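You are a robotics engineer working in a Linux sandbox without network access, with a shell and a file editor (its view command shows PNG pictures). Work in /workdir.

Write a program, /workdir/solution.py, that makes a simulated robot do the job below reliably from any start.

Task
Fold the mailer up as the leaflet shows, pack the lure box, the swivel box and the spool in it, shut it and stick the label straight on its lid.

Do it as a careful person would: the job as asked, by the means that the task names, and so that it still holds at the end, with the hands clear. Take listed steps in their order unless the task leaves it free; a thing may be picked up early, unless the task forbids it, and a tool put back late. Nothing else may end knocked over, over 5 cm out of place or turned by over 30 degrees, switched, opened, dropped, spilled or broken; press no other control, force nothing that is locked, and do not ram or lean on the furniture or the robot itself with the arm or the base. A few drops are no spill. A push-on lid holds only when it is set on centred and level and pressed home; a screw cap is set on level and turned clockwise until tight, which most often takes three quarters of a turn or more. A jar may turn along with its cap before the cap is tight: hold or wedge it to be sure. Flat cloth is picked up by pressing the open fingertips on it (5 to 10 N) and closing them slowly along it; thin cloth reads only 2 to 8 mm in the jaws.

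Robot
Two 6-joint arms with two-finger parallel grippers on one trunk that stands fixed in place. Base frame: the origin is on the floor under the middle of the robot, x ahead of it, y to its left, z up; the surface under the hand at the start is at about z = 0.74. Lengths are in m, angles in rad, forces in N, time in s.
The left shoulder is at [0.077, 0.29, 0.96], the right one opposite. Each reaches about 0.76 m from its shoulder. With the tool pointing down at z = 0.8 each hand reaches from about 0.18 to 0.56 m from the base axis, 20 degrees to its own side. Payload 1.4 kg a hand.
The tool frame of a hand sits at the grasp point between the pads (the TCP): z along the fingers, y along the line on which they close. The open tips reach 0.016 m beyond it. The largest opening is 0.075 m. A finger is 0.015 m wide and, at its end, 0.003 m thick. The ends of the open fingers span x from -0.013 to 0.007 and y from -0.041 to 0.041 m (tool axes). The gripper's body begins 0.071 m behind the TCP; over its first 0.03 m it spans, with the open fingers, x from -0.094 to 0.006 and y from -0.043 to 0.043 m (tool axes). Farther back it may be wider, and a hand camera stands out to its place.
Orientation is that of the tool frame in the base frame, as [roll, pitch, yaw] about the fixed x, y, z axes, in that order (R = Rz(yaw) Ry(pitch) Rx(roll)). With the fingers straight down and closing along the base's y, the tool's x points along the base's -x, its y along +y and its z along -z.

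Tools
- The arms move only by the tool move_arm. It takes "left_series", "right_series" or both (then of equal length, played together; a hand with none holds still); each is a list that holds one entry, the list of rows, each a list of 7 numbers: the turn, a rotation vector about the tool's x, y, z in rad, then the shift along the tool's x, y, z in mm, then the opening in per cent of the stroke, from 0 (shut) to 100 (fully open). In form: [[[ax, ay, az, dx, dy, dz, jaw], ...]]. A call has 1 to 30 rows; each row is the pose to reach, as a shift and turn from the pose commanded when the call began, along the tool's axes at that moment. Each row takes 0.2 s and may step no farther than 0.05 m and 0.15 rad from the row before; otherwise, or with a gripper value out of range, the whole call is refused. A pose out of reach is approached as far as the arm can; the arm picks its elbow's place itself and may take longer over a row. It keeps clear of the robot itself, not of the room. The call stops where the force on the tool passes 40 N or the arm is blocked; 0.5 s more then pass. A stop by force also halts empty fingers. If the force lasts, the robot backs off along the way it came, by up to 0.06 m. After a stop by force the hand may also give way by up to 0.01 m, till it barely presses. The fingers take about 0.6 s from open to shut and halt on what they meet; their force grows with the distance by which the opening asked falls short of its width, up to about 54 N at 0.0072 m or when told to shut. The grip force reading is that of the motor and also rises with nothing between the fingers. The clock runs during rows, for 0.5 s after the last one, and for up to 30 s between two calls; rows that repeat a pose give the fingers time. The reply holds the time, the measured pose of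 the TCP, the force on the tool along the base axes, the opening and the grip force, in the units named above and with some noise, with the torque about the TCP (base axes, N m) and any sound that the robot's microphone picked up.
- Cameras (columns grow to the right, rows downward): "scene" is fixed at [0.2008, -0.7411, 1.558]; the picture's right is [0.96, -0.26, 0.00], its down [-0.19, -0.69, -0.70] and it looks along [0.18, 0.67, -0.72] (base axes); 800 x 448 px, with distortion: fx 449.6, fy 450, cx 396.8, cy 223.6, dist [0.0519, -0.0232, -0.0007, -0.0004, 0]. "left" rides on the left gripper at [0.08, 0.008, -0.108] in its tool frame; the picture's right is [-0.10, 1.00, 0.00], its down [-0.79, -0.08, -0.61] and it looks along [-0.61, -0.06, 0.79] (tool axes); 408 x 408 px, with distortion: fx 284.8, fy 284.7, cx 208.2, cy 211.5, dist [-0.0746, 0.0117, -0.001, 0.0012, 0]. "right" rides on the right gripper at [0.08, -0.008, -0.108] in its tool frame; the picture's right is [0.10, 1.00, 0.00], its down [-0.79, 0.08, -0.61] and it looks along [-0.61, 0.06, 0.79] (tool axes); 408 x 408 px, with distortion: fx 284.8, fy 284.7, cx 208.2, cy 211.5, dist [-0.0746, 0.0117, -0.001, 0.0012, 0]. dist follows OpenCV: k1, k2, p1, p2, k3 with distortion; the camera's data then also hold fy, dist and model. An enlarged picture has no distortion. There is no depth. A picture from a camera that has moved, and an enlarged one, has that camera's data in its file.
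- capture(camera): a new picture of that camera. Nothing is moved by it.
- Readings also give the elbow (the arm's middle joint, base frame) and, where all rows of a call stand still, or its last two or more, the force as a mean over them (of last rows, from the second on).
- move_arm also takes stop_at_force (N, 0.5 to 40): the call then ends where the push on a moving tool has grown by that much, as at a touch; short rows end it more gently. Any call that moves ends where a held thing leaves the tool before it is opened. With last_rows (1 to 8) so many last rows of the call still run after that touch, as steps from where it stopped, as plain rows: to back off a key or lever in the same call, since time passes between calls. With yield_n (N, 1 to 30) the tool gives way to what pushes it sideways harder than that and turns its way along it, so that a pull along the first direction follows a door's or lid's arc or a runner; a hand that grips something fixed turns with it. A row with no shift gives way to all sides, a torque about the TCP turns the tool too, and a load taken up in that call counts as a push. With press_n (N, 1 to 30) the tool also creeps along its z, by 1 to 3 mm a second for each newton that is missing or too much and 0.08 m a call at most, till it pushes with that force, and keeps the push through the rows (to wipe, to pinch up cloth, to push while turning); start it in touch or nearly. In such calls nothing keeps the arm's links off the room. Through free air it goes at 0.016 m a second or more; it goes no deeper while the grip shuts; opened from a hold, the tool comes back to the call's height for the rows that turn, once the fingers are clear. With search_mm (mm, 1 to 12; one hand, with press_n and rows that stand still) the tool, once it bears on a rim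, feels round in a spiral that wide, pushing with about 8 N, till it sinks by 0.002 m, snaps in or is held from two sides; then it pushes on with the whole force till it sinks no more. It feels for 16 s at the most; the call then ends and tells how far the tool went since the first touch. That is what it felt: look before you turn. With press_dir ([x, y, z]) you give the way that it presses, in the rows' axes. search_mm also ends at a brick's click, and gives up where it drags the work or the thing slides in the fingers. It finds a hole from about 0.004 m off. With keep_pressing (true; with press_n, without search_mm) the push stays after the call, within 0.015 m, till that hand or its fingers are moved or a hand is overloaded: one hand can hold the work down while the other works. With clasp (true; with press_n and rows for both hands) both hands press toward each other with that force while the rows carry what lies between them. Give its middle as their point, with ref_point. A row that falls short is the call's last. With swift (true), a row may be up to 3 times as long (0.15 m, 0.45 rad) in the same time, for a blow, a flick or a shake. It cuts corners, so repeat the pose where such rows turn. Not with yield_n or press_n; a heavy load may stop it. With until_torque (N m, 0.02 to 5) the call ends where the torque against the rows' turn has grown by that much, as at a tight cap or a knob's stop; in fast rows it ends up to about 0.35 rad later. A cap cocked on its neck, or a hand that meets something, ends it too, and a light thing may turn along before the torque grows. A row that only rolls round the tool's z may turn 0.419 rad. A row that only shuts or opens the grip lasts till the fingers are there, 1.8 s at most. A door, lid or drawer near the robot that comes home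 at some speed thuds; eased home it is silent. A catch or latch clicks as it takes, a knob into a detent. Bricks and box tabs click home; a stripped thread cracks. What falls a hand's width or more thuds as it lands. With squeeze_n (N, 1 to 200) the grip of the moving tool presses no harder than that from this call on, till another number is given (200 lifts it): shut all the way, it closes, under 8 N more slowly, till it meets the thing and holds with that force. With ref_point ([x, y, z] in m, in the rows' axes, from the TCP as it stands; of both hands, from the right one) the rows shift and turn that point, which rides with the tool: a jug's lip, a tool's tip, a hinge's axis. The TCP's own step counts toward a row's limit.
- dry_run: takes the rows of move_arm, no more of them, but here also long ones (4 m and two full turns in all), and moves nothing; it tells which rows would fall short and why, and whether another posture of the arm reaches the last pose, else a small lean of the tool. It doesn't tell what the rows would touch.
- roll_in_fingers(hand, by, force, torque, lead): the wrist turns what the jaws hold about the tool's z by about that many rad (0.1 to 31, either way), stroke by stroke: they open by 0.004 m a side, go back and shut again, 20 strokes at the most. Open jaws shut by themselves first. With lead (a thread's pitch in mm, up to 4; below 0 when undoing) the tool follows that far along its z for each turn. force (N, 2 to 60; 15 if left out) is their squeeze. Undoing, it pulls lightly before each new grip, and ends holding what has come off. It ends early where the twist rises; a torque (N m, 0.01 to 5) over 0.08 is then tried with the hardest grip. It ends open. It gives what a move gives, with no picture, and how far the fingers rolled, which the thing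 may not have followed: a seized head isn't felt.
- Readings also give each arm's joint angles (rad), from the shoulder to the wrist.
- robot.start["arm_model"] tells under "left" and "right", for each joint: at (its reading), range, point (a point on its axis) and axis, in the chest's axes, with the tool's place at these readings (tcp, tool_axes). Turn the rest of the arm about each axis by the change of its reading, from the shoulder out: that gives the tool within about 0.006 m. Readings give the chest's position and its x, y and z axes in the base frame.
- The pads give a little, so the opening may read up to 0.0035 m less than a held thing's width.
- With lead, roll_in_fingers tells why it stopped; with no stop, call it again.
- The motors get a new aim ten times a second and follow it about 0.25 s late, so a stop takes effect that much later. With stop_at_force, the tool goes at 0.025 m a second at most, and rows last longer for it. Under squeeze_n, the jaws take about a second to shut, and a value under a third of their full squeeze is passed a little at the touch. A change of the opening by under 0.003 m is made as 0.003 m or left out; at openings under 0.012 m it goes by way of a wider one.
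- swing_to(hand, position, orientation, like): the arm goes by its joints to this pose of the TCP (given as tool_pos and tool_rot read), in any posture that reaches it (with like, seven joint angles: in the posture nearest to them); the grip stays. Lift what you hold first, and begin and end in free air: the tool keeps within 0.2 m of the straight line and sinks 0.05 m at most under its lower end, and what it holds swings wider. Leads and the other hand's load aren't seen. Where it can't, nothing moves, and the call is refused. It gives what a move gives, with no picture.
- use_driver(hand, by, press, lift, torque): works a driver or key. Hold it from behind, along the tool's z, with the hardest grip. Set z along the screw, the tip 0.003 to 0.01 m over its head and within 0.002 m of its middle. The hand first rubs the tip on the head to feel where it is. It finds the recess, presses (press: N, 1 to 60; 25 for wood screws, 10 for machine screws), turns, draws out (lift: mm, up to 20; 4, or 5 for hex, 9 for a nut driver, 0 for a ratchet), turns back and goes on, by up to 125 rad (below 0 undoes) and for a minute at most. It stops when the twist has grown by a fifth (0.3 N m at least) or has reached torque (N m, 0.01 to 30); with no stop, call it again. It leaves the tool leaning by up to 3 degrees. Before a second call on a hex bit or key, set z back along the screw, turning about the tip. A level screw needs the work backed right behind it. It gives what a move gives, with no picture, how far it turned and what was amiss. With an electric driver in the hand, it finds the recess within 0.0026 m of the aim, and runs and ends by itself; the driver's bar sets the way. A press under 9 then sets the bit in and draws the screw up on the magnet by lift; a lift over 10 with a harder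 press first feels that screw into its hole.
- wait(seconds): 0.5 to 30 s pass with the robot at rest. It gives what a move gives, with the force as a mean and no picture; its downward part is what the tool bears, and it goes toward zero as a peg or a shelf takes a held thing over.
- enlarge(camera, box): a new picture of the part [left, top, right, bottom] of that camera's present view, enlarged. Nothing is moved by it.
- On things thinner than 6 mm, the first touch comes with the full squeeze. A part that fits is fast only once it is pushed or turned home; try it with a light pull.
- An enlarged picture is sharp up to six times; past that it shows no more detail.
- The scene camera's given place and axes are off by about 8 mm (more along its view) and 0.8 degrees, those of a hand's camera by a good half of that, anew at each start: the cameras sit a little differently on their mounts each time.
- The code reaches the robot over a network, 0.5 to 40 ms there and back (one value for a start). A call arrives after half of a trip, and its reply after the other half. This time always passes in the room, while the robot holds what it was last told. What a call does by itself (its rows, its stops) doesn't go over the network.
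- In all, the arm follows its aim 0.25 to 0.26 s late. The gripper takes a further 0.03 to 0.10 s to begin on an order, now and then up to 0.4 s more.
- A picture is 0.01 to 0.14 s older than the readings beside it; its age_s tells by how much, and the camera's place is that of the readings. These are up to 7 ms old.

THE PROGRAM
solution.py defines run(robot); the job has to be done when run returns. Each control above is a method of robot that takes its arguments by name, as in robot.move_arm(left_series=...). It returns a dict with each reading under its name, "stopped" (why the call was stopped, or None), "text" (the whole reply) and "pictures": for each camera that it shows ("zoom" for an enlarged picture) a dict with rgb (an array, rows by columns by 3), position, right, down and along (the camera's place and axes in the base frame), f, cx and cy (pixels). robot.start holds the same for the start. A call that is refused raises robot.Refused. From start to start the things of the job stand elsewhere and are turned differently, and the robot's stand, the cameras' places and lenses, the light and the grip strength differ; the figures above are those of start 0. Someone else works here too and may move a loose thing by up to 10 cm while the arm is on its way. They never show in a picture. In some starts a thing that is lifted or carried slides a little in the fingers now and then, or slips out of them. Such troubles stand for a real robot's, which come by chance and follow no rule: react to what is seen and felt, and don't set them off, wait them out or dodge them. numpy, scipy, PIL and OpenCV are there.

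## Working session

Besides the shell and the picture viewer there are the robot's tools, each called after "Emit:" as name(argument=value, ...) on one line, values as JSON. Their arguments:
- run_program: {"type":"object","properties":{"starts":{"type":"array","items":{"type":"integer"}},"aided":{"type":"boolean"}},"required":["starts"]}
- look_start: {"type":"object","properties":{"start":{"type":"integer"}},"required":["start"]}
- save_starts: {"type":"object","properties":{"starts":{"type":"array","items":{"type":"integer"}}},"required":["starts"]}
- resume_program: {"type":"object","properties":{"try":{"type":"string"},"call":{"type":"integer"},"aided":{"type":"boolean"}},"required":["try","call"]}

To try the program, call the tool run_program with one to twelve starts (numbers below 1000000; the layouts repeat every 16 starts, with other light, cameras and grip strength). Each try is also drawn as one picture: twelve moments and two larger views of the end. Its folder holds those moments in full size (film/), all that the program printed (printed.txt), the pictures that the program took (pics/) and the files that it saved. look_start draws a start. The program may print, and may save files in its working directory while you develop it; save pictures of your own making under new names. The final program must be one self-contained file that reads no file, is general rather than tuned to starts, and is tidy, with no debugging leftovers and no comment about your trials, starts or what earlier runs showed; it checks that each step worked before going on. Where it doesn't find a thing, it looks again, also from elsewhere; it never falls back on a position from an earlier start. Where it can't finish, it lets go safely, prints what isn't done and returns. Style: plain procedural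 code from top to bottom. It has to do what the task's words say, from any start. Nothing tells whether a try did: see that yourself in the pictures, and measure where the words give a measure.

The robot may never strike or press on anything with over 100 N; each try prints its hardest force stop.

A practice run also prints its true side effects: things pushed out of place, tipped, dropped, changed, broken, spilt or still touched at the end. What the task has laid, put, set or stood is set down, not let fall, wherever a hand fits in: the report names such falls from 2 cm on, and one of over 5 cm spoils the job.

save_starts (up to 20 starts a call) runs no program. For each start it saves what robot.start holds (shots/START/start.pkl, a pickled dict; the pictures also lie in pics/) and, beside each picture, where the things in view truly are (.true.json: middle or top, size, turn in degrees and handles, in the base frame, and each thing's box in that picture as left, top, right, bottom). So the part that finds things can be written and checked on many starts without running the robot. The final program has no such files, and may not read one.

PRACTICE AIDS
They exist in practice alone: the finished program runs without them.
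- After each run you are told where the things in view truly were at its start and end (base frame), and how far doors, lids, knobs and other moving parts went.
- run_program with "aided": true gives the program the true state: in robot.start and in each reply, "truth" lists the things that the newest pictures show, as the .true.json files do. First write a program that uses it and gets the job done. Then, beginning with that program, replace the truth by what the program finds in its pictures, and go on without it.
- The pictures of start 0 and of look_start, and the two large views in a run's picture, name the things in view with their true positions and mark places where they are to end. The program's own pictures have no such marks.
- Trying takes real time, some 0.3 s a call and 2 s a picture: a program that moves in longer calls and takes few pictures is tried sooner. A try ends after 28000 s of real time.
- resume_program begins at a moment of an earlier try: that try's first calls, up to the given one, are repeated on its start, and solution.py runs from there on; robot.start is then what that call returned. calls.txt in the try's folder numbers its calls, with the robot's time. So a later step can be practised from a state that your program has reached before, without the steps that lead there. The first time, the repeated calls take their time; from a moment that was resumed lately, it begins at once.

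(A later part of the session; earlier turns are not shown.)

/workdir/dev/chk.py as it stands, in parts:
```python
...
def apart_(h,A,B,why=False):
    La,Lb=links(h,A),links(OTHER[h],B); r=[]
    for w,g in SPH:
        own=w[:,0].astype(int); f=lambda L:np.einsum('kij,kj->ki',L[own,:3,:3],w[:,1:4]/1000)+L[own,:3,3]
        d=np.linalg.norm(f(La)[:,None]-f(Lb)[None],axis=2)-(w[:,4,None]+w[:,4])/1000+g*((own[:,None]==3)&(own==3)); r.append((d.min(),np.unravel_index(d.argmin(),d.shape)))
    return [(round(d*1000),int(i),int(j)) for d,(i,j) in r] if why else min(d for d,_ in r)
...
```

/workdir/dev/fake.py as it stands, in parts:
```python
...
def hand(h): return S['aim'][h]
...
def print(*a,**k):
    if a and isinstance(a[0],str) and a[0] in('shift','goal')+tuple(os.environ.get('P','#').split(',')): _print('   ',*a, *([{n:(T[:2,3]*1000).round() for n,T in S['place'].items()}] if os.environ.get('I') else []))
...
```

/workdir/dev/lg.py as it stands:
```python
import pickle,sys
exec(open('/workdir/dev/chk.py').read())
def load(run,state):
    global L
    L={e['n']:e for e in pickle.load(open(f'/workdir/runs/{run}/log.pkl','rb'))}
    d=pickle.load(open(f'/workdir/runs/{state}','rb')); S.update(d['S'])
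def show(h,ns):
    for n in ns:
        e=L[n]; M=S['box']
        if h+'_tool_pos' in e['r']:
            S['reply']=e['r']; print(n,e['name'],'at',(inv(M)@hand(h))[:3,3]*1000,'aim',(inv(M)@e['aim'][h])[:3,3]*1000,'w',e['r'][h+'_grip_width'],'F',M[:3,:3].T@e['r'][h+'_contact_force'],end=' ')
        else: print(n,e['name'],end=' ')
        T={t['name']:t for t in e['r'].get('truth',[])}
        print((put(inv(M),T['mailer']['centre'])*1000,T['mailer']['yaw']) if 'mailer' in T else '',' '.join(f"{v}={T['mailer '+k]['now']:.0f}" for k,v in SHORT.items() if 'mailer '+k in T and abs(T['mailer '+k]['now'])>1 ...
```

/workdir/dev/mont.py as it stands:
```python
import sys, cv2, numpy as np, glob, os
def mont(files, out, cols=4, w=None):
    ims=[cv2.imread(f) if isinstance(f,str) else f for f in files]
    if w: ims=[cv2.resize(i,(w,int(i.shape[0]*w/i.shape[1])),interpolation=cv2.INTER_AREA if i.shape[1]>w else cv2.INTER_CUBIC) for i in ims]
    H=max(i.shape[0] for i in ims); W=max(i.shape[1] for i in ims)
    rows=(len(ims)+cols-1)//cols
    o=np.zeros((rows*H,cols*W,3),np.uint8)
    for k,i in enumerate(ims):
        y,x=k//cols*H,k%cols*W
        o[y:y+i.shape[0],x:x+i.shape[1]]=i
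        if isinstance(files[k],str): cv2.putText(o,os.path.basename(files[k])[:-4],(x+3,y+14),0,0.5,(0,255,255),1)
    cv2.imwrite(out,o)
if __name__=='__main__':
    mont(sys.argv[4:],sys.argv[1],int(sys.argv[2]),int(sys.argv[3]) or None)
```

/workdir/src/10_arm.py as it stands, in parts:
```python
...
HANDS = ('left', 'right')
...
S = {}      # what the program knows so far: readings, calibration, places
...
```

```bash
cd /workdir && cat > /tmp/l4.py <<'E'
exec(open('/workdir/dev/lg.py').read())
for k in (0,16,4,6,7,14):
    load(f'074_start{k}',f'074_start{k}/state_end.pkl'); d=pickle.load(open(f'/workdir/runs/074_start{k}/state_end.pkl','rb')); print(k,d['truth']['label'])
load('074_start11','074_start11/state_ready.pkl')
for n in list(range(79,104))+list(range(127,133)):
    e=L[n]; r=e['r']
    if e['name']!='move_arm': continue
    S['reply']=r
    print(n,*[f"{h[0]} {hand(h)[:3,3]*1000} aim {e['aim'][h][:3,3]*1000}" for h in HANDS],'apart',np.round(apart_('left',e['aim']['left'],e['aim']['right']),0) ,r['stopped'] and r['stopped'][:40])
E
python3 /tmp/l4.py | sed 's/  */ /g'; grep -n "def apart_" -B12 -A14 dev/chk.py | cut -c1-240; python3 dev/mont.py v/a.png 2 700 runs/074_start11/film/0[4-7]*.png
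```

```text
0 {'name': 'label', 'centre': [0.447, -0.046, 0.743], 'size': [0.076, 0.066, 0.0], 'yaw': -78.0, 'tilt': 0, 'foot_top_z': [0.743, 0.744]}
16 {'name': 'label', 'centre': [0.446, -0.052, 0.743], 'size': [0.076, 0.066, 0.0], 'yaw': -77.0, 'tilt': 0, 'foot_top_z': [0.743, 0.744]}
4 {'name': 'label', 'centre': [0.511, -0.041, 0.743], 'size': [0.076, 0.066, 0.0], 'yaw': -70.0, 'tilt': 0, 'foot_top_z': [0.743, 0.744]}
6 {'name': 'label', 'centre': [0.486, -0.032, 0.743], 'size': [0.076, 0.066, 0.0], 'yaw': -75.0, 'tilt': 0, 'foot_top_z': [0.743, 0.744]}
7 {'name': 'label', 'centre': [0.407, -0.08, 0.743], 'size': [0.076, 0.066, 0.0], 'yaw': -76.0, 'tilt': 0, 'foot_top_z': [0.743, 0.744]}
14 {'name': 'label', 'centre': [0.467, -0.152, 0.744], 'size': [0.076, 0.066, 0.0], 'yaw': -86.0, 'tilt': 0, 'foot_top_z': [0.743, 0.744]}
79 l [412.4 75.4 783.6] aim [411.8 78.7 785. ] r [ 519.5 -225. 782.4] aim [ 523. -223. 785.] apart 0.0 None
80 l [409.2 77. 748.8] aim [411.8 78.7 752. ] r [ 521.1 -224.6 749.1] aim [ 523. -223. 752.] apart 0.0 None
81 l [410.7 76.5 737.6] aim [411.8 78.7 735. ] r [ 523.4 -224.3 741.4] aim [ 523. -223. 735.] apart 0.0 None
82 l [398.9 97.7 740.2] aim [395.1 94.2 739.2] r [653.5 -37.7 752.7] aim [646.6 -34.6 742.3] apart 0.0 None
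83 l [386.3 110.9 742.2] aim [382.9 109.7 741.2] r [662.8 -52.9 751.3] aim [658.9 -50.2 744.3] apart 0.0 None
84 l [388.6 110.4 801.4] aim [382.9 109.7 801.2] r [663.4 -53.4 809. ] aim [658.9 -50.2 804.3] apart 0.0 None
85 l [452.4 290.2 900.2] aim [450.9 289.8 900. ] r [660.4 -54.8 808.3] aim [658.9 -50.2 804.3] apart 0.0 None
86 l [451.3 291.3 901.5] aim [450.9 289.8 900. ] r [ 469. -217.4 957.5] aim [ 467.1 -215.9 955.2] apart 0.0 None
88 l [396.7 108.7 783.6] aim [397.3 110. 785. ] r [646.7 -87.2 780.5] aim [652.3 -85.8 785. ] apart 0.0 None
89 l [395.6 109.4 749.3] aim [397.3 110. 752. ] r [651. -86. 749.6] aim [652.3 -85.8 752. ] apart 0.0 None
90 l [397.3 108.7 737.4] aim [397.3 110. 735. ] r [653.5 -84.7 746.5] aim [652.3 -85.8 735. ] apart 0.0 None
91 l [391.5 92.3 739.5] aim [390.7 85.3 738.9] r [653.2 -34.9 752.4] aim [648.2 -31. 747.3] apart 0.0 None
92 l [380.5 101.7 741.4] aim [377.7 100.2 740.9] r [666.1 -48.6 754.4] aim [661.2 -45.9 749.3] apart 0.0 None
93 l [382.4 101.4 802.3] aim [377.7 100.2 800.9] r [665.5 -50.1 813.4] aim [661.2 -45.9 809.3] apart 0.0 None
94 l [450.6 287.3 900.2] aim [449.4 287.2 900. ] r [663.4 -51. 812.8] aim [661.2 -45.9 809.3] apart 0.0 None
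95 l [449.7 288. 902.1] aim [449.4 287.2 900. ] r [ 466.8 -220.6 956.5] aim [ 465.7 -219.7 955.2] apart 0.0 None
97 l [676.5 68. 781.3] aim [678.8 66.5 785. ] r [369.8 -20.9 784.6] aim [370.2 -23.7 785. ] apart 0.0 None
98 l [677.5 65.8 749.2] aim [678.8 66.5 752. ] r [367.1 -23.6 750.5] aim [370.2 -23.7 752. ] apart 0.0 None
99 l [678.1 65.6 741.5] aim [678.8 66.5 735. ] r [369. -22. 742.8] aim [370.2 -23.7 735. ] apart 0.0 None
100 l [674.6 59.6 749.4] aim [411.4 103.9 743.2] r [379.8 -13.1 743.5] aim [ 578.6 -123.9 743.6] apart 0.0 stopped in row 6 (left hand): the arm wa
103 l [680. 57.7 818.4] aim [674.3 59.6 809.9] r [384.1 -9.2 805.6] aim [378.8 -12.5 803.2] apart 0.0 None
127 l [386.9 110.1 782.6] aim [386.9 111.9 785. ] r [650.4 -62.5 780.5] aim [657.2 -62.4 785. ] apart 0.0 None
128 l [384.9 110.7 749.3] aim [386.9 111.9 752. ] r [654.7 -60.7 749.3] aim [657.2 -62.4 752. ] apart 0.0 None
129 l [386.4 110.2 737.5] aim [386.9 111.9 735. ] r [657.4 -59.8 746.9] aim [657.2 -62.4 735. ] apart 0.0 None
130 l [392.8 96.5 739.9] aim [393.2 88.4 738.9] r [656.6 -41.3 755.4] aim [647.2 -35.3 747.6] apart 0.0 None
131 l [383.1 105.3 740.7] aim [380.6 103.7 740.9] r [664.4 -55.8 754.6] aim [659.7 -50.6 749.6] apart 0.0 None
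132 l [384.6 105.1 803.8] aim [380.6 103.7 800.9] r [665.6 -55.6 813.8] aim [659.7 -50.6 809.6] apart 0.0 None
41-def check(h,T,jaw,ang,tag='',lim=8,other=None,M=None):
42-    q=joints_for(h,T); m=np.minimum(q-LIMITS[:,0],LIMITS[:,1]-q); V={k:put(T,v[0]) for k,v in eqs(jaw).items()}
43-    hi=np.vstack([v for k,v in V.items() if k[0]!='f']); al=np.vstack(list(V.values())); mid=al[np.abs(al[:,1])<0.42]
44-    s=f'{tag} {h[0]} room {np.degrees(m.min()):.0f}(j{m.argmin()+1}) z{(hi[:,2].min()-TABLE)*1000:.0f} x{mid[:,0].min()*1000 if len(mid) else 999:.0f}'
45-    if other is not None: s+=' apart %.0f'%(apart_(h,T,other)*1000)
46-    print(s,' '.join(f'{k}={v}' for k,v in gaps(T,jaw,ang,lim,M).items()))
47-SPH=[(np.array(w),g) for w,g in [([[0.0, -50.1, 16.1, 22.0, 170.0], [0.0, 133.2, -31.2, 81.8, 50.0], [0.0, 190.4, 41.4, 82.9, 15.9], [0.0, 258.8, 2.4, 58.9, 42.9], [1.0, -4.2, -8.6, -6.3, 42.4], [1.0, 40.1, 1.8, 14.1, 40.9], [1.0, 78.9, 
48-def links(h,T):
49-    q=joints_for(h,T); s=SIDE[h]; R=turn(2,-s*q[0]); p=np.array([0.06,0.3*s,0.96])+R@[0.02,0,0]; out=[]
50-    for a,l in ((q[1],[0,0,0.264]),(q[2]-np.pi/2,[0.245,0,0.06]),(q[3],[0.074,0,0])):
51-        R=R@turn(1,a); out.append(frame(p,R)); p=p+R@l
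52-    return np.array(out[1:]+[frame(p,R@turn(2,s*(q[4]-np.pi/2))),T])
53:def apart_(h,A,B,why=False):
54-    La,Lb=links(h,A),links(OTHER[h],B); r=[]
55-    for w,g in SPH:
56-        own=w[:,0].astype(int); f=lambda L:np.einsum('kij,kj->ki',L[own,:3,:3],w[:,1:4]/1000)+L[own,:3,3]
57-        d=np.linalg.norm(f(La)[:,None]-f(Lb)[None],axis=2)-(w[:,4,None]+w[:,4])/1000+g*((own[:,None]==3)&(own==3)); r.append((d.min(),np.unravel_index(d.argmin(),d.shape)))
58-    return [(round(d*1000),int(i),int(j)) for d,(i,j) in r] if why else min(d for d,_ in r)
59-def ordered(h,T,F):
60-    q=joints_for(h,T); return forward(h,q+sag(h,q,np.array(F,float)))
61-PLACES=((0.41,0.05),(0.46,-0.03),(0.46,0.06))
62-def search(h,tips,states,others=(),jaw=0,ignore=(),heads=range(0,360,15),leans=(0,10,20,30,40,50,58),rolls=range(-180,180,30),top=6,push=18):
63-    """states: list of (angles, move of the blank); others: poses of other hand in mailer frame"""
64-    out=[]; B=S['box']; S['box']=np.eye(4); Ms=[flat(x,y,-np.pi/2) for x,y in PLACES]
65-    V0=np.vstack([v[0] for k,v in eqs(jaw).items() if k[0]!='f'])
66-    for p in tips:
67-      for hd in heads:
```

```bash
cd /workdir && wc -l src/*.py dev/*.py | tail -70 && cat src/75_label.py
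```

```text
    88 src/52_look.py
    99 src/54_items.py
   149 src/56_slide.py
   316 src/60_fold.py
    74 src/65_pack.py
   155 src/70_shut.py
   146 src/75_label.py
    45 dev/base0.py
   106 dev/chk.py
   123 dev/dbg.py
    20 dev/e1.py
    27 dev/e10.py
    21 dev/e11.py
    27 dev/e12.py
    18 dev/e13.py
    39 dev/e14.py
    31 dev/e15.py
    30 dev/e16.py
    31 dev/e17.py
    33 dev/e18.py
    18 dev/e19.py
    30 dev/e2.py
     6 dev/e20.py
    18 dev/e21.py
    11 dev/e22.py
     9 dev/e23.py
    13 dev/e24.py
    11 dev/e25.py
     7 dev/e26.py
    12 dev/e27.py
    22 dev/e28.py
    14 dev/e29.py
    26 dev/e3.py
    13 dev/e30.py
    11 dev/e31.py
    19 dev/e32.py
    25 dev/e33.py
     5 dev/e34.py
     6 dev/e35.py
    49 dev/e4.py
     1 dev/e40.py
    28 dev/e41.py
    11 dev/e42.py
    22 dev/e5.py
    20 dev/e6.py
    22 dev/e7.py
    18 dev/e8.py
    19 dev/e9.py
    75 dev/fake.py
    30 dev/feas.py
    12 dev/fit2.py
    34 dev/fit3.py
    12 dev/fit4.py
    25 dev/fit5.py
     6 dev/fit6.py
    19 dev/fit7.py
    15 dev/fitarm.py
    29 dev/kin.py
    11 dev/lab.py
    14 dev/lg.py
    35 dev/mock.py
    14 dev/mont.py
     9 dev/off.py
   190 dev/old_60_fold.py
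    15 dev/opt1.py
     4 dev/sub.py
    13 dev/top16.py
    27 dev/vis0.py
    41 dev/w1.py
  3616 total


# ---------------------------------------------------------------- the label
# Its near strip stands out from the feeder. The fingers hold that strip, bent up against the rest.

LID = 75        # the height of the shut mailer (mm)
LABEL_SPOT = frame([0.012, 0, LID / 1000])


def label_bend(L, dip):
    """The frame on the bend of a label that lies at L, with the near strip raised by this angle."""
    return L @ frame([0, -0.011, 0], turn(0, -np.radians(dip)))


def label_pinch(L, across, dip, gap=6):
    """The right hand's pose with its fingers over and under the near strip, their tips `gap` mm short of the bend."""
    R = turn(2, np.radians(90 + across)) @ turn(1, -np.pi / 2) @ turn(2, -np.pi / 2) @ np.diag([-1.0, 1, -1])
    return label_bend(L, dip) @ frame([0, -gap / 1000, 0], R)


def choose_pinch(L):
    """The angles of a pinch that the right hand reaches both at the feeder and on the lid."""
    def ways(angles):
        T, laid = label_pinch(L, *angles), label_pinch(S['box'] @ LABEL_SPOT, *angles)
        return [raised(backed(T, 40), 40), backed(T, 28), T, raised(T, 90), raised(laid, 70), laid, backed(laid, 40)]

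    def merit(angles):
        return min(0.025, *(reach('right', T) for T in ways(angles))) - 0.0002 * (abs(angles[0] - 12) + 1.5 * angles[1])

    ranked = sorted([*product((-8, 2, 12, 22), (35, 45, 55)), (32, 55)], key=merit, reverse=True)
    return next((angles for angles in ranked[:7] if reachable('right', ways(angles))), ranked[0])


def twist_off(L, T):
    """Raise the right end of the pinched label so that it comes off its backing. False if it holds on."""
    h = 'right'

    def twisted(angle, mm=0):
        return raised(frame(T[:3, 3], L[:3, :3] @ turn(1, -np.radians(angle)) @ L[:3, :3].T @ T[:3, :3]), mm)

    for most in (11, 16, 21):
        for a in np.linspace(3, most, 5):
            follow(h, [twisted(a)] * 2, [0, 0, 2.5], rest=0); print('   tw', round(a), miss(h), S['reply'][h + '_grip_width'], 100 * L[:3, :3].T @ S['reply'][h + '_wrist_torque'], S['robot'].truth['label']['tilt'], S['robot'].truth.get('label feeder', {}).get('tilt'))
        follow(h, [twisted(most, 12), twisted(most, 12), twisted(most / 2, 14), twisted(0, 15)], [[0, 0, 0]], rest=2)
        print('  twisted', miss(h)); snap2('twisted', h)
        if miss(h)[2] > -7:
            go(h, twisted(0, 30), rest=1)
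            if miss(h)[2] > -9:
                return True
    return False


def take_label():
    """Pinch the label's free strip and twist it off the feeder. Returns the angles of the pinch."""
    h, gap = 'right', 6
    for _ in range(5):
        L = S['place']['feeder'] = seek(h, 'label', FEEDER_TOP, S['place']['feeder'])
        angles = choose_pinch(L)
        T = label_pinch(L, *angles, gap)
        travel(h, raised(backed(T, 40), 40), jaw=46)
        go(h, backed(T, 28), rest=1)
        go(h, T, step=0.01, rest=1)
        width = grip(h, 0)
        print('  label', angles, gap, width, miss(h)); snap2('pinch', h)
        if width < 0.001 and twist_off(L, frame(hand(h)[:3, 3], T[:3, :3])):
            go(h, raised(T, 90))
            return angles
        gap += 3 if width >= 0.001 else -2
        go(h, T, push=np.zeros(3), jaw=46, rest=3)
        go(h, backed(T, 30), raised(backed(T, 40), 60))
    raise Failed('the label did not come off the feeder')


def held_label(pic, angles):
    """The frame of the label's bend as the right hand holds it, or None if it is not seen there."""
    image = cv2.morphologyEx(colour_of(pic, 'label'), cv2.MORPH_CLOSE, np.ones((7, 7)))
    evidence = (2 * image - 1) * (pic['hidden'] == 0)
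    meant = hand('right') @ inv(label_pinch(np.eye(4), *angles)) @ label_bend(np.eye(4), angles[1])

    def bend(v):
        return meant @ flat(*v[:3], 0)

    def parts(v):
        strip = block((-38, 38), (-22, 0), (0,))
        strip[0] = turn(0, v[4]) @ strip[0]
        return [put(bend(v), strip), put(bend(v) @ frame(R=turn(0, v[3])), block((-38, 38), (0, 44), (0,)))]

    guesses = product((-0.005, 0, 0.005), (-0.005, 0, 0.005), (-0.1, 0, 0.1), np.arange(-0.2, 1.7, 0.2), (0.5,))
    guess = max(guesses, key=lambda v: evidence[shade(pic, parts(v)) > 0].sum())
    v, share = fit_shape(pic, image, parts, guess, [0.004, 0.004, 0.1, 0.3, 0.3], (5, 3, 3))
    print('  held label', v[:2] * 1000, np.degrees(v[2:]), round(share, 2)); draw('held', pic, parts(v))
    return bend(v) if share > 0.6 else None


def laid_label():
    """Where the label lies on the lid, in the mailer's frame, or None."""
    look('left')
    T = find_best([S['picture']], 'label', TABLE + LID / 1000)
    print('  label at', None if T is None else ((inv(S['box']) @ T)[:3, 3] * 1000, np.degrees(wrap(yaw_of(inv(S['box']) @ T), np.pi))))
    return None if T is None else inv(S['box']) @ T


def on_label(x, y, lean):
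    return at('left', [x - 1000 * LABEL_SPOT[0, 3], y, LID], 175, lean)


def lay_label(angles):
    """Bring the label down straight on the lid; the left hand pins it there while the right one draws its fingers away."""
    h = 'right'
    T = label_pinch(S['box'] @ LABEL_SPOT, *angles)
    travel(h, raised(T, 85))
    go(h, raised(T, 45), rest=1)
    for _ in range(3):
        look('left')
        bend = held_label(S['picture'], angles)
        if bend is not None:
            break
    need(bend is not None, 'the label is not in the fingers')
    T = label_bend(S['box'] @ LABEL_SPOT, angles[1]) @ inv(bend) @ hand(h)
    move(h, raised(T, 38), raised(T, 22), step=0.008)
    move(h, T, step=0.004, rest=1)
    move(h, T, push=-2 * UP, rest=2); print('  laid', miss(h))
    mark('D')
    travel('left', raised(on_label(4, 8, 40), 50), jaw=0)
    hold('left', on_label(4, 8, 40), 8)
    T = shifted(T, 0.007 * T[:3, 1] * np.sign(T[2, 1]))
    play({h: [T] * 5}, {h: 19}, {h: np.zeros((1, 3))})
    move(h, shifted(T, along(h, [0, -0.034, 0.004])), step=0.004)
    move(h, shifted(T, along(h, [0.02, -0.04, 0.06])))
    travel(h, aside(h))
    let_go('left', 12)


def stick_label():
    h = 'left'
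    travel(h, aside(h))
    angles = take_label()
    mark('L')
    lay_label(angles)
    for y, x in product((22, 0, -22), (-24, 0, 24)):
        T = on_label(x, y, 25)
        way = line(S['aim'][h], raised(T, 10)) + [raised(T, 4), T]
        follow(h, way + [T, T, T, raised(T, 4), raised(T, 10)], [0 * UP] * len(way) + [-8 * UP] * 3 + [0 * UP], rest=0)
    go(h, raised(S['aim'][h], 50))
    L = laid_label()
    need(L is not None and abs(wrap(yaw_of(L), np.pi)) < 0.1, 'the label is not straight on the lid')
```

```bash
cd /workdir && cat src/56_slide.py && cat dev/e40.py dev/dbg.py
```

```text
# ---------------------------------------------------------------- sliding the blank into place
# Two fingertips push it, in opposite corners between an ear and a side flap.
# They stand as upright as they can: leaning ones jam on the table.

def in_corners(M, corner, gap=0.006, z=(0, 0)):
    tips = {}
    for h, height in zip(HANDS, z):
        p = put(M, -SIDE[h] * np.array([*corner, 0]) * [0.1385 + gap, 0.055 + gap, 0]) + height * UP
        heading, distance = bearing(h, p)
        tips[h] = pointing(p, heading, ramp(distance, (0.25, -3), (0.46, 0), (0.52, 12), (0.64, 40)))
    return tips


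def can_push(M, corner, margin):
    tips = in_corners(M, corner)
    return tips['left'][1, 3] - tips['right'][1, 3] > 0.075 and all(
        min(T[0, 3] - S['front edge'], reach(h, T), clearance(hand_points(T, 0), ITEMS).min()) > margin for h, T in tips.items())


def strokes_along(path, margin):
    """The corners and the poses of each stroke that pushes the blank along the path; none if that can't be done."""
    able = {corner: [can_push(M, corner, margin) for M in path] + [False] for corner in product((-1, 1), repeat=2)}
    strokes, first = [], 0
    for _ in range(4):
        end, corner = max((fits.index(False, first), corner) for corner, fits in able.items())
        if end == len(path):
            return strokes + [(corner, path[first:])]
        if end < first + 3:
            break
        strokes.append((corner, path[first:end - 1]))
        first = end - 2
    return []


def plan_slide(goal, but):
    """The strokes of a way to the goal on which the blank stays on the table and clear of things."""
    middle = frame([0, 0.03, 0])
    a, b = [np.r_[(M @ middle)[:2, 3], yaw_of(M)] for M in (S['box'], goal)]
    short, ways = wrap(b[2] - a[2]), []
    vias = [(a + b)[:2] / 2] + list(product(S['front edge'] + np.arange(0.1, 0.27, 0.03), np.arange(-0.16, 0.13, 0.04)))
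    for angle, via, share in product([short, short - 2 * np.pi * np.sign(short)][:1 + (abs(short) > 2.2)], vias, (0.1, 0.5)):
        knots = np.array([a, [*via, a[2] + share * angle], [*via, a[2] + (1 - share) * angle], [*b[:2], a[2] + angle]])
        run = np.r_[0, np.cumsum(np.linalg.norm(np.diff(knots, axis=0) * [1, 1, 0.15], axis=1) + 1e-6)]
        path = [flat(*ramp(t, *np.c_[run, knots])) @ inv(middle) for t in np.linspace(0, run[-1], int(run[-1] / 0.01) + 2)]
        gaps = clearance(np.vstack([put(M, OUTLINE) for M in path]), but).reshape(len(path), -1).min(1)
        ways.append((0.05 * tightness(gaps) + run[-1], path))
    ways.sort(key=lambda way: way[0])
    for margin in (0.016, 0.008, -0.01):
        found = []
        for cost, path in ways[:60]:
            strokes = strokes_along(path, margin) if len(found) < 4 and cost < ways[0][0] + 2 else []
            found += [(cost + 0.1 * len(strokes), strokes)] if strokes else []
        if found:
            return min(found, key=lambda f: f[0])[1]
    raise Failed('the blank cannot be slid into place')


def push_blank(corner, path):
    def both(stops, step):
        count = max(len(line(S['aim'][h], stops[h], step)) for h in HANDS)
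        length = {h: np.linalg.norm(stops[h][:3, 3] - S['aim'][h][:3, 3]) + 1e-6 for h in HANDS}
        return play({h: line(S['aim'][h], stops[h], length[h] / (count - 0.01)) + [stops[h]] for h in HANDS})

    above = in_corners(path[0], corner, 0.009, (0.045, 0.045))
    need(play({h: arc(h, S['aim'][h], above[h]) for h in HANDS}, {h: 0 for h in HANDS}))
    both(in_corners(path[0], corner, 0.009, (0.012, 0.012)), 0.02)
    both(in_corners(path[0], corner, 0.009, (-0.005, -0.005)), 0.004)
    z = np.array([hand(h)[2, 3] - TABLE for h in HANDS])
    tips = [in_corners(path[0], corner, gap, z) for gap in (0.009, 0.005, 0, -0.004, -0.006)]
    tips += [in_corners(M, corner, -0.006, z) for M in path + path[-1:]]
    steps = {h: np.diff([t[h][:3, 3] for t in tips[:1] + tips], axis=0) for h in HANDS}
    drag = {h: [*(2 * d / (np.linalg.norm(d, axis=1)[:, None] + 0.001) - 2.5 * UP)] for h, d in steps.items()}
    if play({h: [t[h] for t in tips + tips[-1:] * 3] for h in HANDS}, push={h: drag[h] + [-UP, -0.5 * UP] for h in HANDS}):
        print('  touch', z * 1000, [miss(h) for h in HANDS])
        S['box'] = path[-1]
        apart = in_corners(path[-1], corner, 0.008, z + 0.002)
        play({h: line(S['aim'][h], apart[h], 0.01) + [apart[h]] for h in HANDS}, push={h: np.zeros(3) for h in HANDS})
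    play({h: line(S['aim'][h], raised(S['aim'][h], 60)) for h in HANDS})


def slide_to(goal):
    """Slide the blank near enough to the goal for its front wall to be lifted and taken."""
    for stroke in range(8):
        error = np.abs(put(goal, OUTLINE) - put(S['box'], OUTLINE)).max()
        print('  slide', round(error * 1000), round(1000 * ease(front_poses())), round(1000 * past_edge(S['box'])))
        if error < 0.008 + 0.002 * stroke or (error < 0.035 + 0.004 * stroke and ease(front_poses()) > 0.01 - 0.001 * stroke
                                              and abs(past_edge(S['box']) + 0.002) > 0.01):
            return
        push_blank(*plan_slide(goal, ())[0])
        travel('left', aside('left'))
        look('right', doubt=2)
    raise Failed('the blank did not slide into place')


def front_poses():
    """The farthest poses of lifting and taking the front wall."""
    return ([('right', on_back_wall(), 0)] + [('left', at_front_edge(angle, 9), 100) for angle in (0, 25, 50, 80)]
            + [('left', fork('left', 34, 34, radius, -22, 80), 80) for radius in (94, 41)])


def taking_poses(h):
    return [(h, fork(h, 86, 0, 96, -21, 55), 55), (h, fork(h, 90, 0, 41, 0, 0), 0)]


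def ear_poses(h):
    return [(h, T, 0) for T in (at(h, [156, 100, 6], 164, 52, -90), at(h, [122, 100, 6], 164, 52, -90), behind_back_ear(h, 125, 28),
                                backed(before_front_ear(h, 0, 82, -16), 70), before_front_ear(h, 175, 82))]


def side_poses(h):
    return ([(h, shifted(on_side(h, *ramp(0, *ROLL)), along(h, 0.018 * EX)), 0)]
            + [(h, on_side(h, *ramp(t, *ROLL)), 60) for t in (9, 22, 31, 45)])


def back_poses():
    return [('right', behind_lid('right', angle, out), 0) for angle, out in ((22, 100), (22, 0), (58, 0), (80, 0), (98, 0))]


def folding_poses():
    return front_poses() + back_poses() + [pose for h in HANDS for pose in taking_poses(h) + ear_poses(h) + side_poses(h)]


def past_edge(M):
    """How far the blank's front edge is from the table's, where a finger is to lift it."""
    return put(M, [-0.034, -0.1205, 0])[0] - S['front edge']


def make_ready(overview):
    """Choose a place where both hands can fold the blank, and get the items out of the way."""
    map_table(overview)
    for name in ITEMS:
        if name not in S['place']:
            S['place'][name] = seek('left', name)
    if 'feeder' not in S['place']:
        S['place']['feeder'] = seek('right', 'label', FEEDER_TOP)
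        travel('right', parked('right'))
    goal = best_place(folding_poses(), {}, (-102, -92, -82), ITEMS, lambda M: tightness(abs(past_edge(M) + 0.002) - 0.01))
    hands = [hand_points(goal @ inv(S['box']) @ T, jaw) for _, T, jaw in folding_poses()]
    used = [X[X[:, 2] < TABLE + 0.035] for X in hands]
    for corner, path in plan_slide(goal, ITEMS):
        used += [put(M, corners) for M in path for corners in SLABS.values()]
        used += [T[:3, 3] + block((-12, 12), (-12, 12), (0,)) for M in path for T in in_corners(M, corner).values()]
    print('goal', goal[:2, 3] * 1000, np.degrees(yaw_of(goal)), S['front edge'], S['left edge'])
    clear_table(distances_from(used))
    travel('left', aside('left'))
    look('right', doubt=2)
    S['station'] = goal
def run(robot): stages(robot)

# ======================= development only
import signal, pickle, time, os, sys, json, traceback
np.set_printoptions(precision=1, suppress=True, linewidth=170)
LOG=[]
class Spy:
    def __init__(s, robot, n=0): s.r=robot; s.start=robot.start; s.Refused=robot.Refused; s.n=n; s.truth={}; s.eat(robot.start)
    def eat(s,r):
        s.fresh=set()
        for t in r.get('truth',[]): s.truth[t['name']]=t; s.fresh.add(t['name'])
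    def __getattr__(s,name):
        def f(**k):
            r=getattr(s.r,name)(**k); s.n+=1; s.eat(r)
            LOG.append(dict(n=s.n,name=name,args={a:b for a,b in k.items() if 'series' not in a},r={a:b for a,b in r.items() if a!='pictures'},order={h:S['order'][h].copy() for h in HANDS},aim={h:S['aim'][h].copy() for h in HANDS},pics=r.get('pictures')))
            odd=[x for x in r['text'].split('\n') if 'reach' in x or 'sound' in x or 'heard' in x]
            if r.get('stopped') or odd: print('  !',s.n,r.get('stopped'),odd)
            return r
        return f
SHORT={'front wall':'F','back wall':'B','lid':'Lid','tuck flap':'Tuck'}
for a,b in (('left','l'),('right','r')):
    SHORT.update({a+' front ear':b+'fe',a+' back ear':b+'be',a+' outer wall':b+'O',a+' wall top':b+'T',a+' inner wall':b+'I',a+' lid wing':b+'W'})
def true_box():
    m=S['robot'].truth['mailer']; return flat(*m['centre'][:2],np.radians(m['yaw']))
def say(tag):
    R=S['robot']; m=R.truth.get('mailer')
    s=' '.join(f"{v}{'' if 'mailer '+k in R.fresh else '~'}={R.truth['mailer '+k]['now']:.0f}" for k,v in SHORT.items() if 'mailer '+k in R.truth and abs(R.truth['mailer '+k]['now'])>0.7 and v not in S.get('mute',()))
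    print(f"[{R.n}] {tag}:",(f"M({m['centre'][0]*1000:.0f},{m['centre'][1]*1000:.0f},{m['centre'][2]*1000:.0f},y{m['yaw']:.0f},t{m['tilt']})" if m else ''),s)
def lag(h): 
    M=S.get('box',np.eye(4)); return (M[:3,:3].T@(hand(h)[:3,3]-S['aim'][h][:3,3])*1000).round(1)
def peek(cam='scene'): return S['robot'].capture(camera=cam)['pictures'][cam]
def snap(name,r=0.17,c=None):
    if 'sc2' not in S: p=peek(); S['sc2']=dict(p,T=frame(p['position'],np.c_[p['right'],p['down'],p['along']]))
    p=S['sc2']; c=S['box'][:3,3]+[0,0,0.04] if c is None else c; u=project(p,c); w=r*p['f']/np.linalg.norm(c-p['T'][:3,3])
    z=S['robot'].enlarge(camera='scene',box=[int(b) for b in [max(0,u[0]-w*1.5),max(0,u[1]-w*.85),min(799,u[0]+w*1.5),min(447,u[1]+w*.85)]])['pictures']['zoom']
    cv2.imwrite(f"s{S['robot'].n:03d}_{name}.png",z['rgb'][...,::-1]); return z
def mark(name):
    pickle.dump(dict(n=S['robot'].n,truth=S['robot'].truth,S={k:v for k,v in S.items() if k!='robot'}),open(f'state_{name}.pkl','wb')); print('==',name,S['robot'].n,round(S['reply']['time']))
def resume(robot,path):
    d=pickle.load(open(path,'rb')); S.update(d['S']); S['robot']=Spy(robot,d['n']); S['robot'].truth={**d['truth'],**S['robot'].truth}
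def guarded(body,seconds):
    def ring(*a): raise TimeoutError('watchdog')
    signal.signal(signal.SIGALRM,ring); signal.alarm(seconds)
    try: body()
    except Exception: traceback.print_exc(file=sys.stdout)
    finally:
        signal.alarm(0); pickle.dump(LOG,open('log.pkl','wb'))
def force(h): return (S['box'][:3,:3].T@S['reply'][h+'_contact_force']).round(1)
KEYS={'front':'front wall','back':'back wall','lid':'lid','tuck':'tuck flap'}
for s_,n_ in ((-1,'left'),(1,'right')):
    KEYS.update({('front ear',s_):n_+' front ear',('back ear',s_):n_+' back ear',('outer',s_):n_+' outer wall',('top',s_):n_+' wall top',('inner',s_):n_+' inner wall',('wing',s_):n_+' lid wing'})
def true_angles():
    t=S['robot'].truth; return {k:t['mailer '+v]['now'] for k,v in KEYS.items() if 'mailer '+v in t}
def pt(name,p,a): return put(panel(name,a),np.array(p)/1000)*1000
def dry(paths):
    ser={}
    for h,p in paths.items():
        st=TO_TIP@inv(forward(h,S['order'][h])); 
        ser[h+'_series']=[[[*map(float,rotvec(D)),*map(float,1000*D[:3,3]),float(S['jaw'][h])] for D in [st@T@inv(TO_TIP) for T in p]]]
    return S['robot'].r.dry_run(**ser)['text']
def two(p,heading,lean,side,roll,off=(0,0,0)):
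    """lean toward heading, then lean by side (deg) toward heading+90"""
    R=turn(2,np.radians(heading))@turn(1,-np.radians(lean))@turn(0,np.radians(side))@turn(2,np.radians(roll))@np.diag([-1.0,1,-1])
    return S['box']@frame(np.array(p)/1000,R)@frame(-np.array(off)/1000)
def both(stops,step=0.02,rest=1,**k):
    paths={h:[] for h in stops}; cur={h:S['aim'][h] for h in stops}
    for i in range(len(next(iter(stops.values())))):
        n=max(len(line(cur[h],stops[h][i],step)) for h in stops)
        for h in stops:
            A,B=cur[h],stops[h][i]; v,d=rotvec(inv(A)@B),B[:3,3]-A[:3,3]
            paths[h]+=[frame(A[:3,3]+d*j/n,A[:3,:3]@cv2.Rodrigues(v*j/n)[0]) for j in range(1,n+1)]; cur[h]=B
    return play({h:p+p[-1:]*rest for h,p in paths.items()},**k)
def tbox():
    m=S['robot'].truth['mailer']; return shifted(true_box()@frame([0,0.0475*(np.cos(np.radians(m['tilt']))-1),0]),[-0.0015,-0.0035,0])
def rebox(): peek(); S['box']=tbox()
def see(tag,cam='scene',box=False):
    peek(cam); say(tag); a=true_angles()
    if box: S['box']=tbox()
    return a
def rel(h,name):
    T=inv(tbox()@panel(name,true_angles()))@hand(h); print('   tip',h[0],'on',name,T[:3,3]*1000,'z',T[:3,2].round(2)*100,'w',S['reply'][h+'_grip_width'])
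def report_fit(pic,free,state,share):
    R=S['robot']
    if not hasattr(R,'n'): return
    M,ang=state; t=true_angles(); out=''
    if 'mailer' in R.truth and 'C' in S:
        d=inv(M)@S['C']@true_flat(); out=f"err({d[0,3]*1000:.0f},{d[1,3]*1000:.0f},{np.degrees(yaw_of(d)):.1f})"
    print(f"  [{R.n}] look {pic['camera'][0]} {share:.2f} M({M[0,3]*1000:.0f},{M[1,3]*1000:.0f},{np.degrees(yaw_of(M)):.0f})",out,' '.join(f"{SHORT[KEYS[k]]}={ang[k]:.0f}/{t.get(k,-99):.0f}" for k in free))
    im=cv2.resize(pic['rgb'],None,fx=1.5,fy=1.5)[...,::-1].copy()
    for X in mailer_solids(M,ang): cv2.polylines(im,[cv2.convexHull(np.int32(8*(1.5*project(pic,X)+.25)))],True,(255,0,0),1,cv2.LINE_AA,3)
    cv2.imwrite(f'look{R.n:03d}.jpg',im)
    pickle.dump((dict(pic),free,{k:S[k] for k in ('box','angles','tipped')},t),open(f'look{R.n:03d}.pkl','wb'))
def true_flat():
    m=S['robot'].truth['mailer']; return true_box()@frame([0,0.0475*(np.cos(np.radians(m['tilt']))-1)*bool(S.get('tipped')),0])
def draw(name,pic,solids):
    if not hasattr(S['robot'],'n'): return
    im=cv2.resize(pic['rgb'],None,fx=3,fy=3)[...,::-1].copy()
    for X in solids: cv2.polylines(im,[cv2.convexHull(np.int32(8*(3*project(pic,X)+1)))],True,(255,0,0),1,cv2.LINE_AA,3)
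    u=np.clip(np.int32(3*project(pic,np.vstack(solids)).mean(0)),200,1020); cv2.imwrite(f"s{S['robot'].n:03d}_{name}.jpg",im[u[1]-200:u[1]+200,u[0]-200:u[0]+200])
def snap2(name,h):
    p=picture(h); cv2.imwrite(f"s{S['robot'].n:03d}_{name}.jpg",p['rgb'][...,::-1])
def stages(robot,first=None,last=None,path=None):
    def cal():
        S['overview']=calibrate()
        if 'mailer' in S['robot'].truth: S['C']=S['box']@inv(true_box())
    def ready(): make_ready(S.pop('overview'))
    def packing():
        for n in ITEMS: pack(n)
    def end():
        for h in HANDS: travel(h,parked(h))
        snap('end'); say('end'); print({k:(v['centre'],v.get('yaw'),v.get('tilt')) for k,v in S['robot'].truth.items() if k in ITEMS+('label','mailer')})
    steps=[('cal',cal),('ready',ready),('fold',fold_up),('pack',packing),('wings',fold_wings),('shut',shut_lid),('label',stick_label),('end',end)]
    names=[n for n,_ in steps]
    def body():
        resume(robot,path) if path else begin(Spy(robot))
        for n,f in steps[names.index(first or 'cal'):names.index(last or 'end')+1]:
            try: f()
            except Failed as e:
                print('FAILED',n,e,[f'{x.name}:{x.lineno}' for x in traceback.extract_tb(e.__traceback__)[1:]]); snap('fail'); snap2('fail','left'); snap2('fail','right'); say('fail'); return
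            mark(n)
    out=sys.stdout; sys.stdout=open('out.txt','w',buffering=1); t0=time.time()
    try: guarded(body,3300)
    finally: sys.stdout=out
    L=open('out.txt').read().split('\n'); print(round(time.time()-t0),'s;',' | '.join([l for l in L if l.startswith('==')][-1:]+[l[:230] for l in L if 'FAILED' in l or 'Error' in l]))
```

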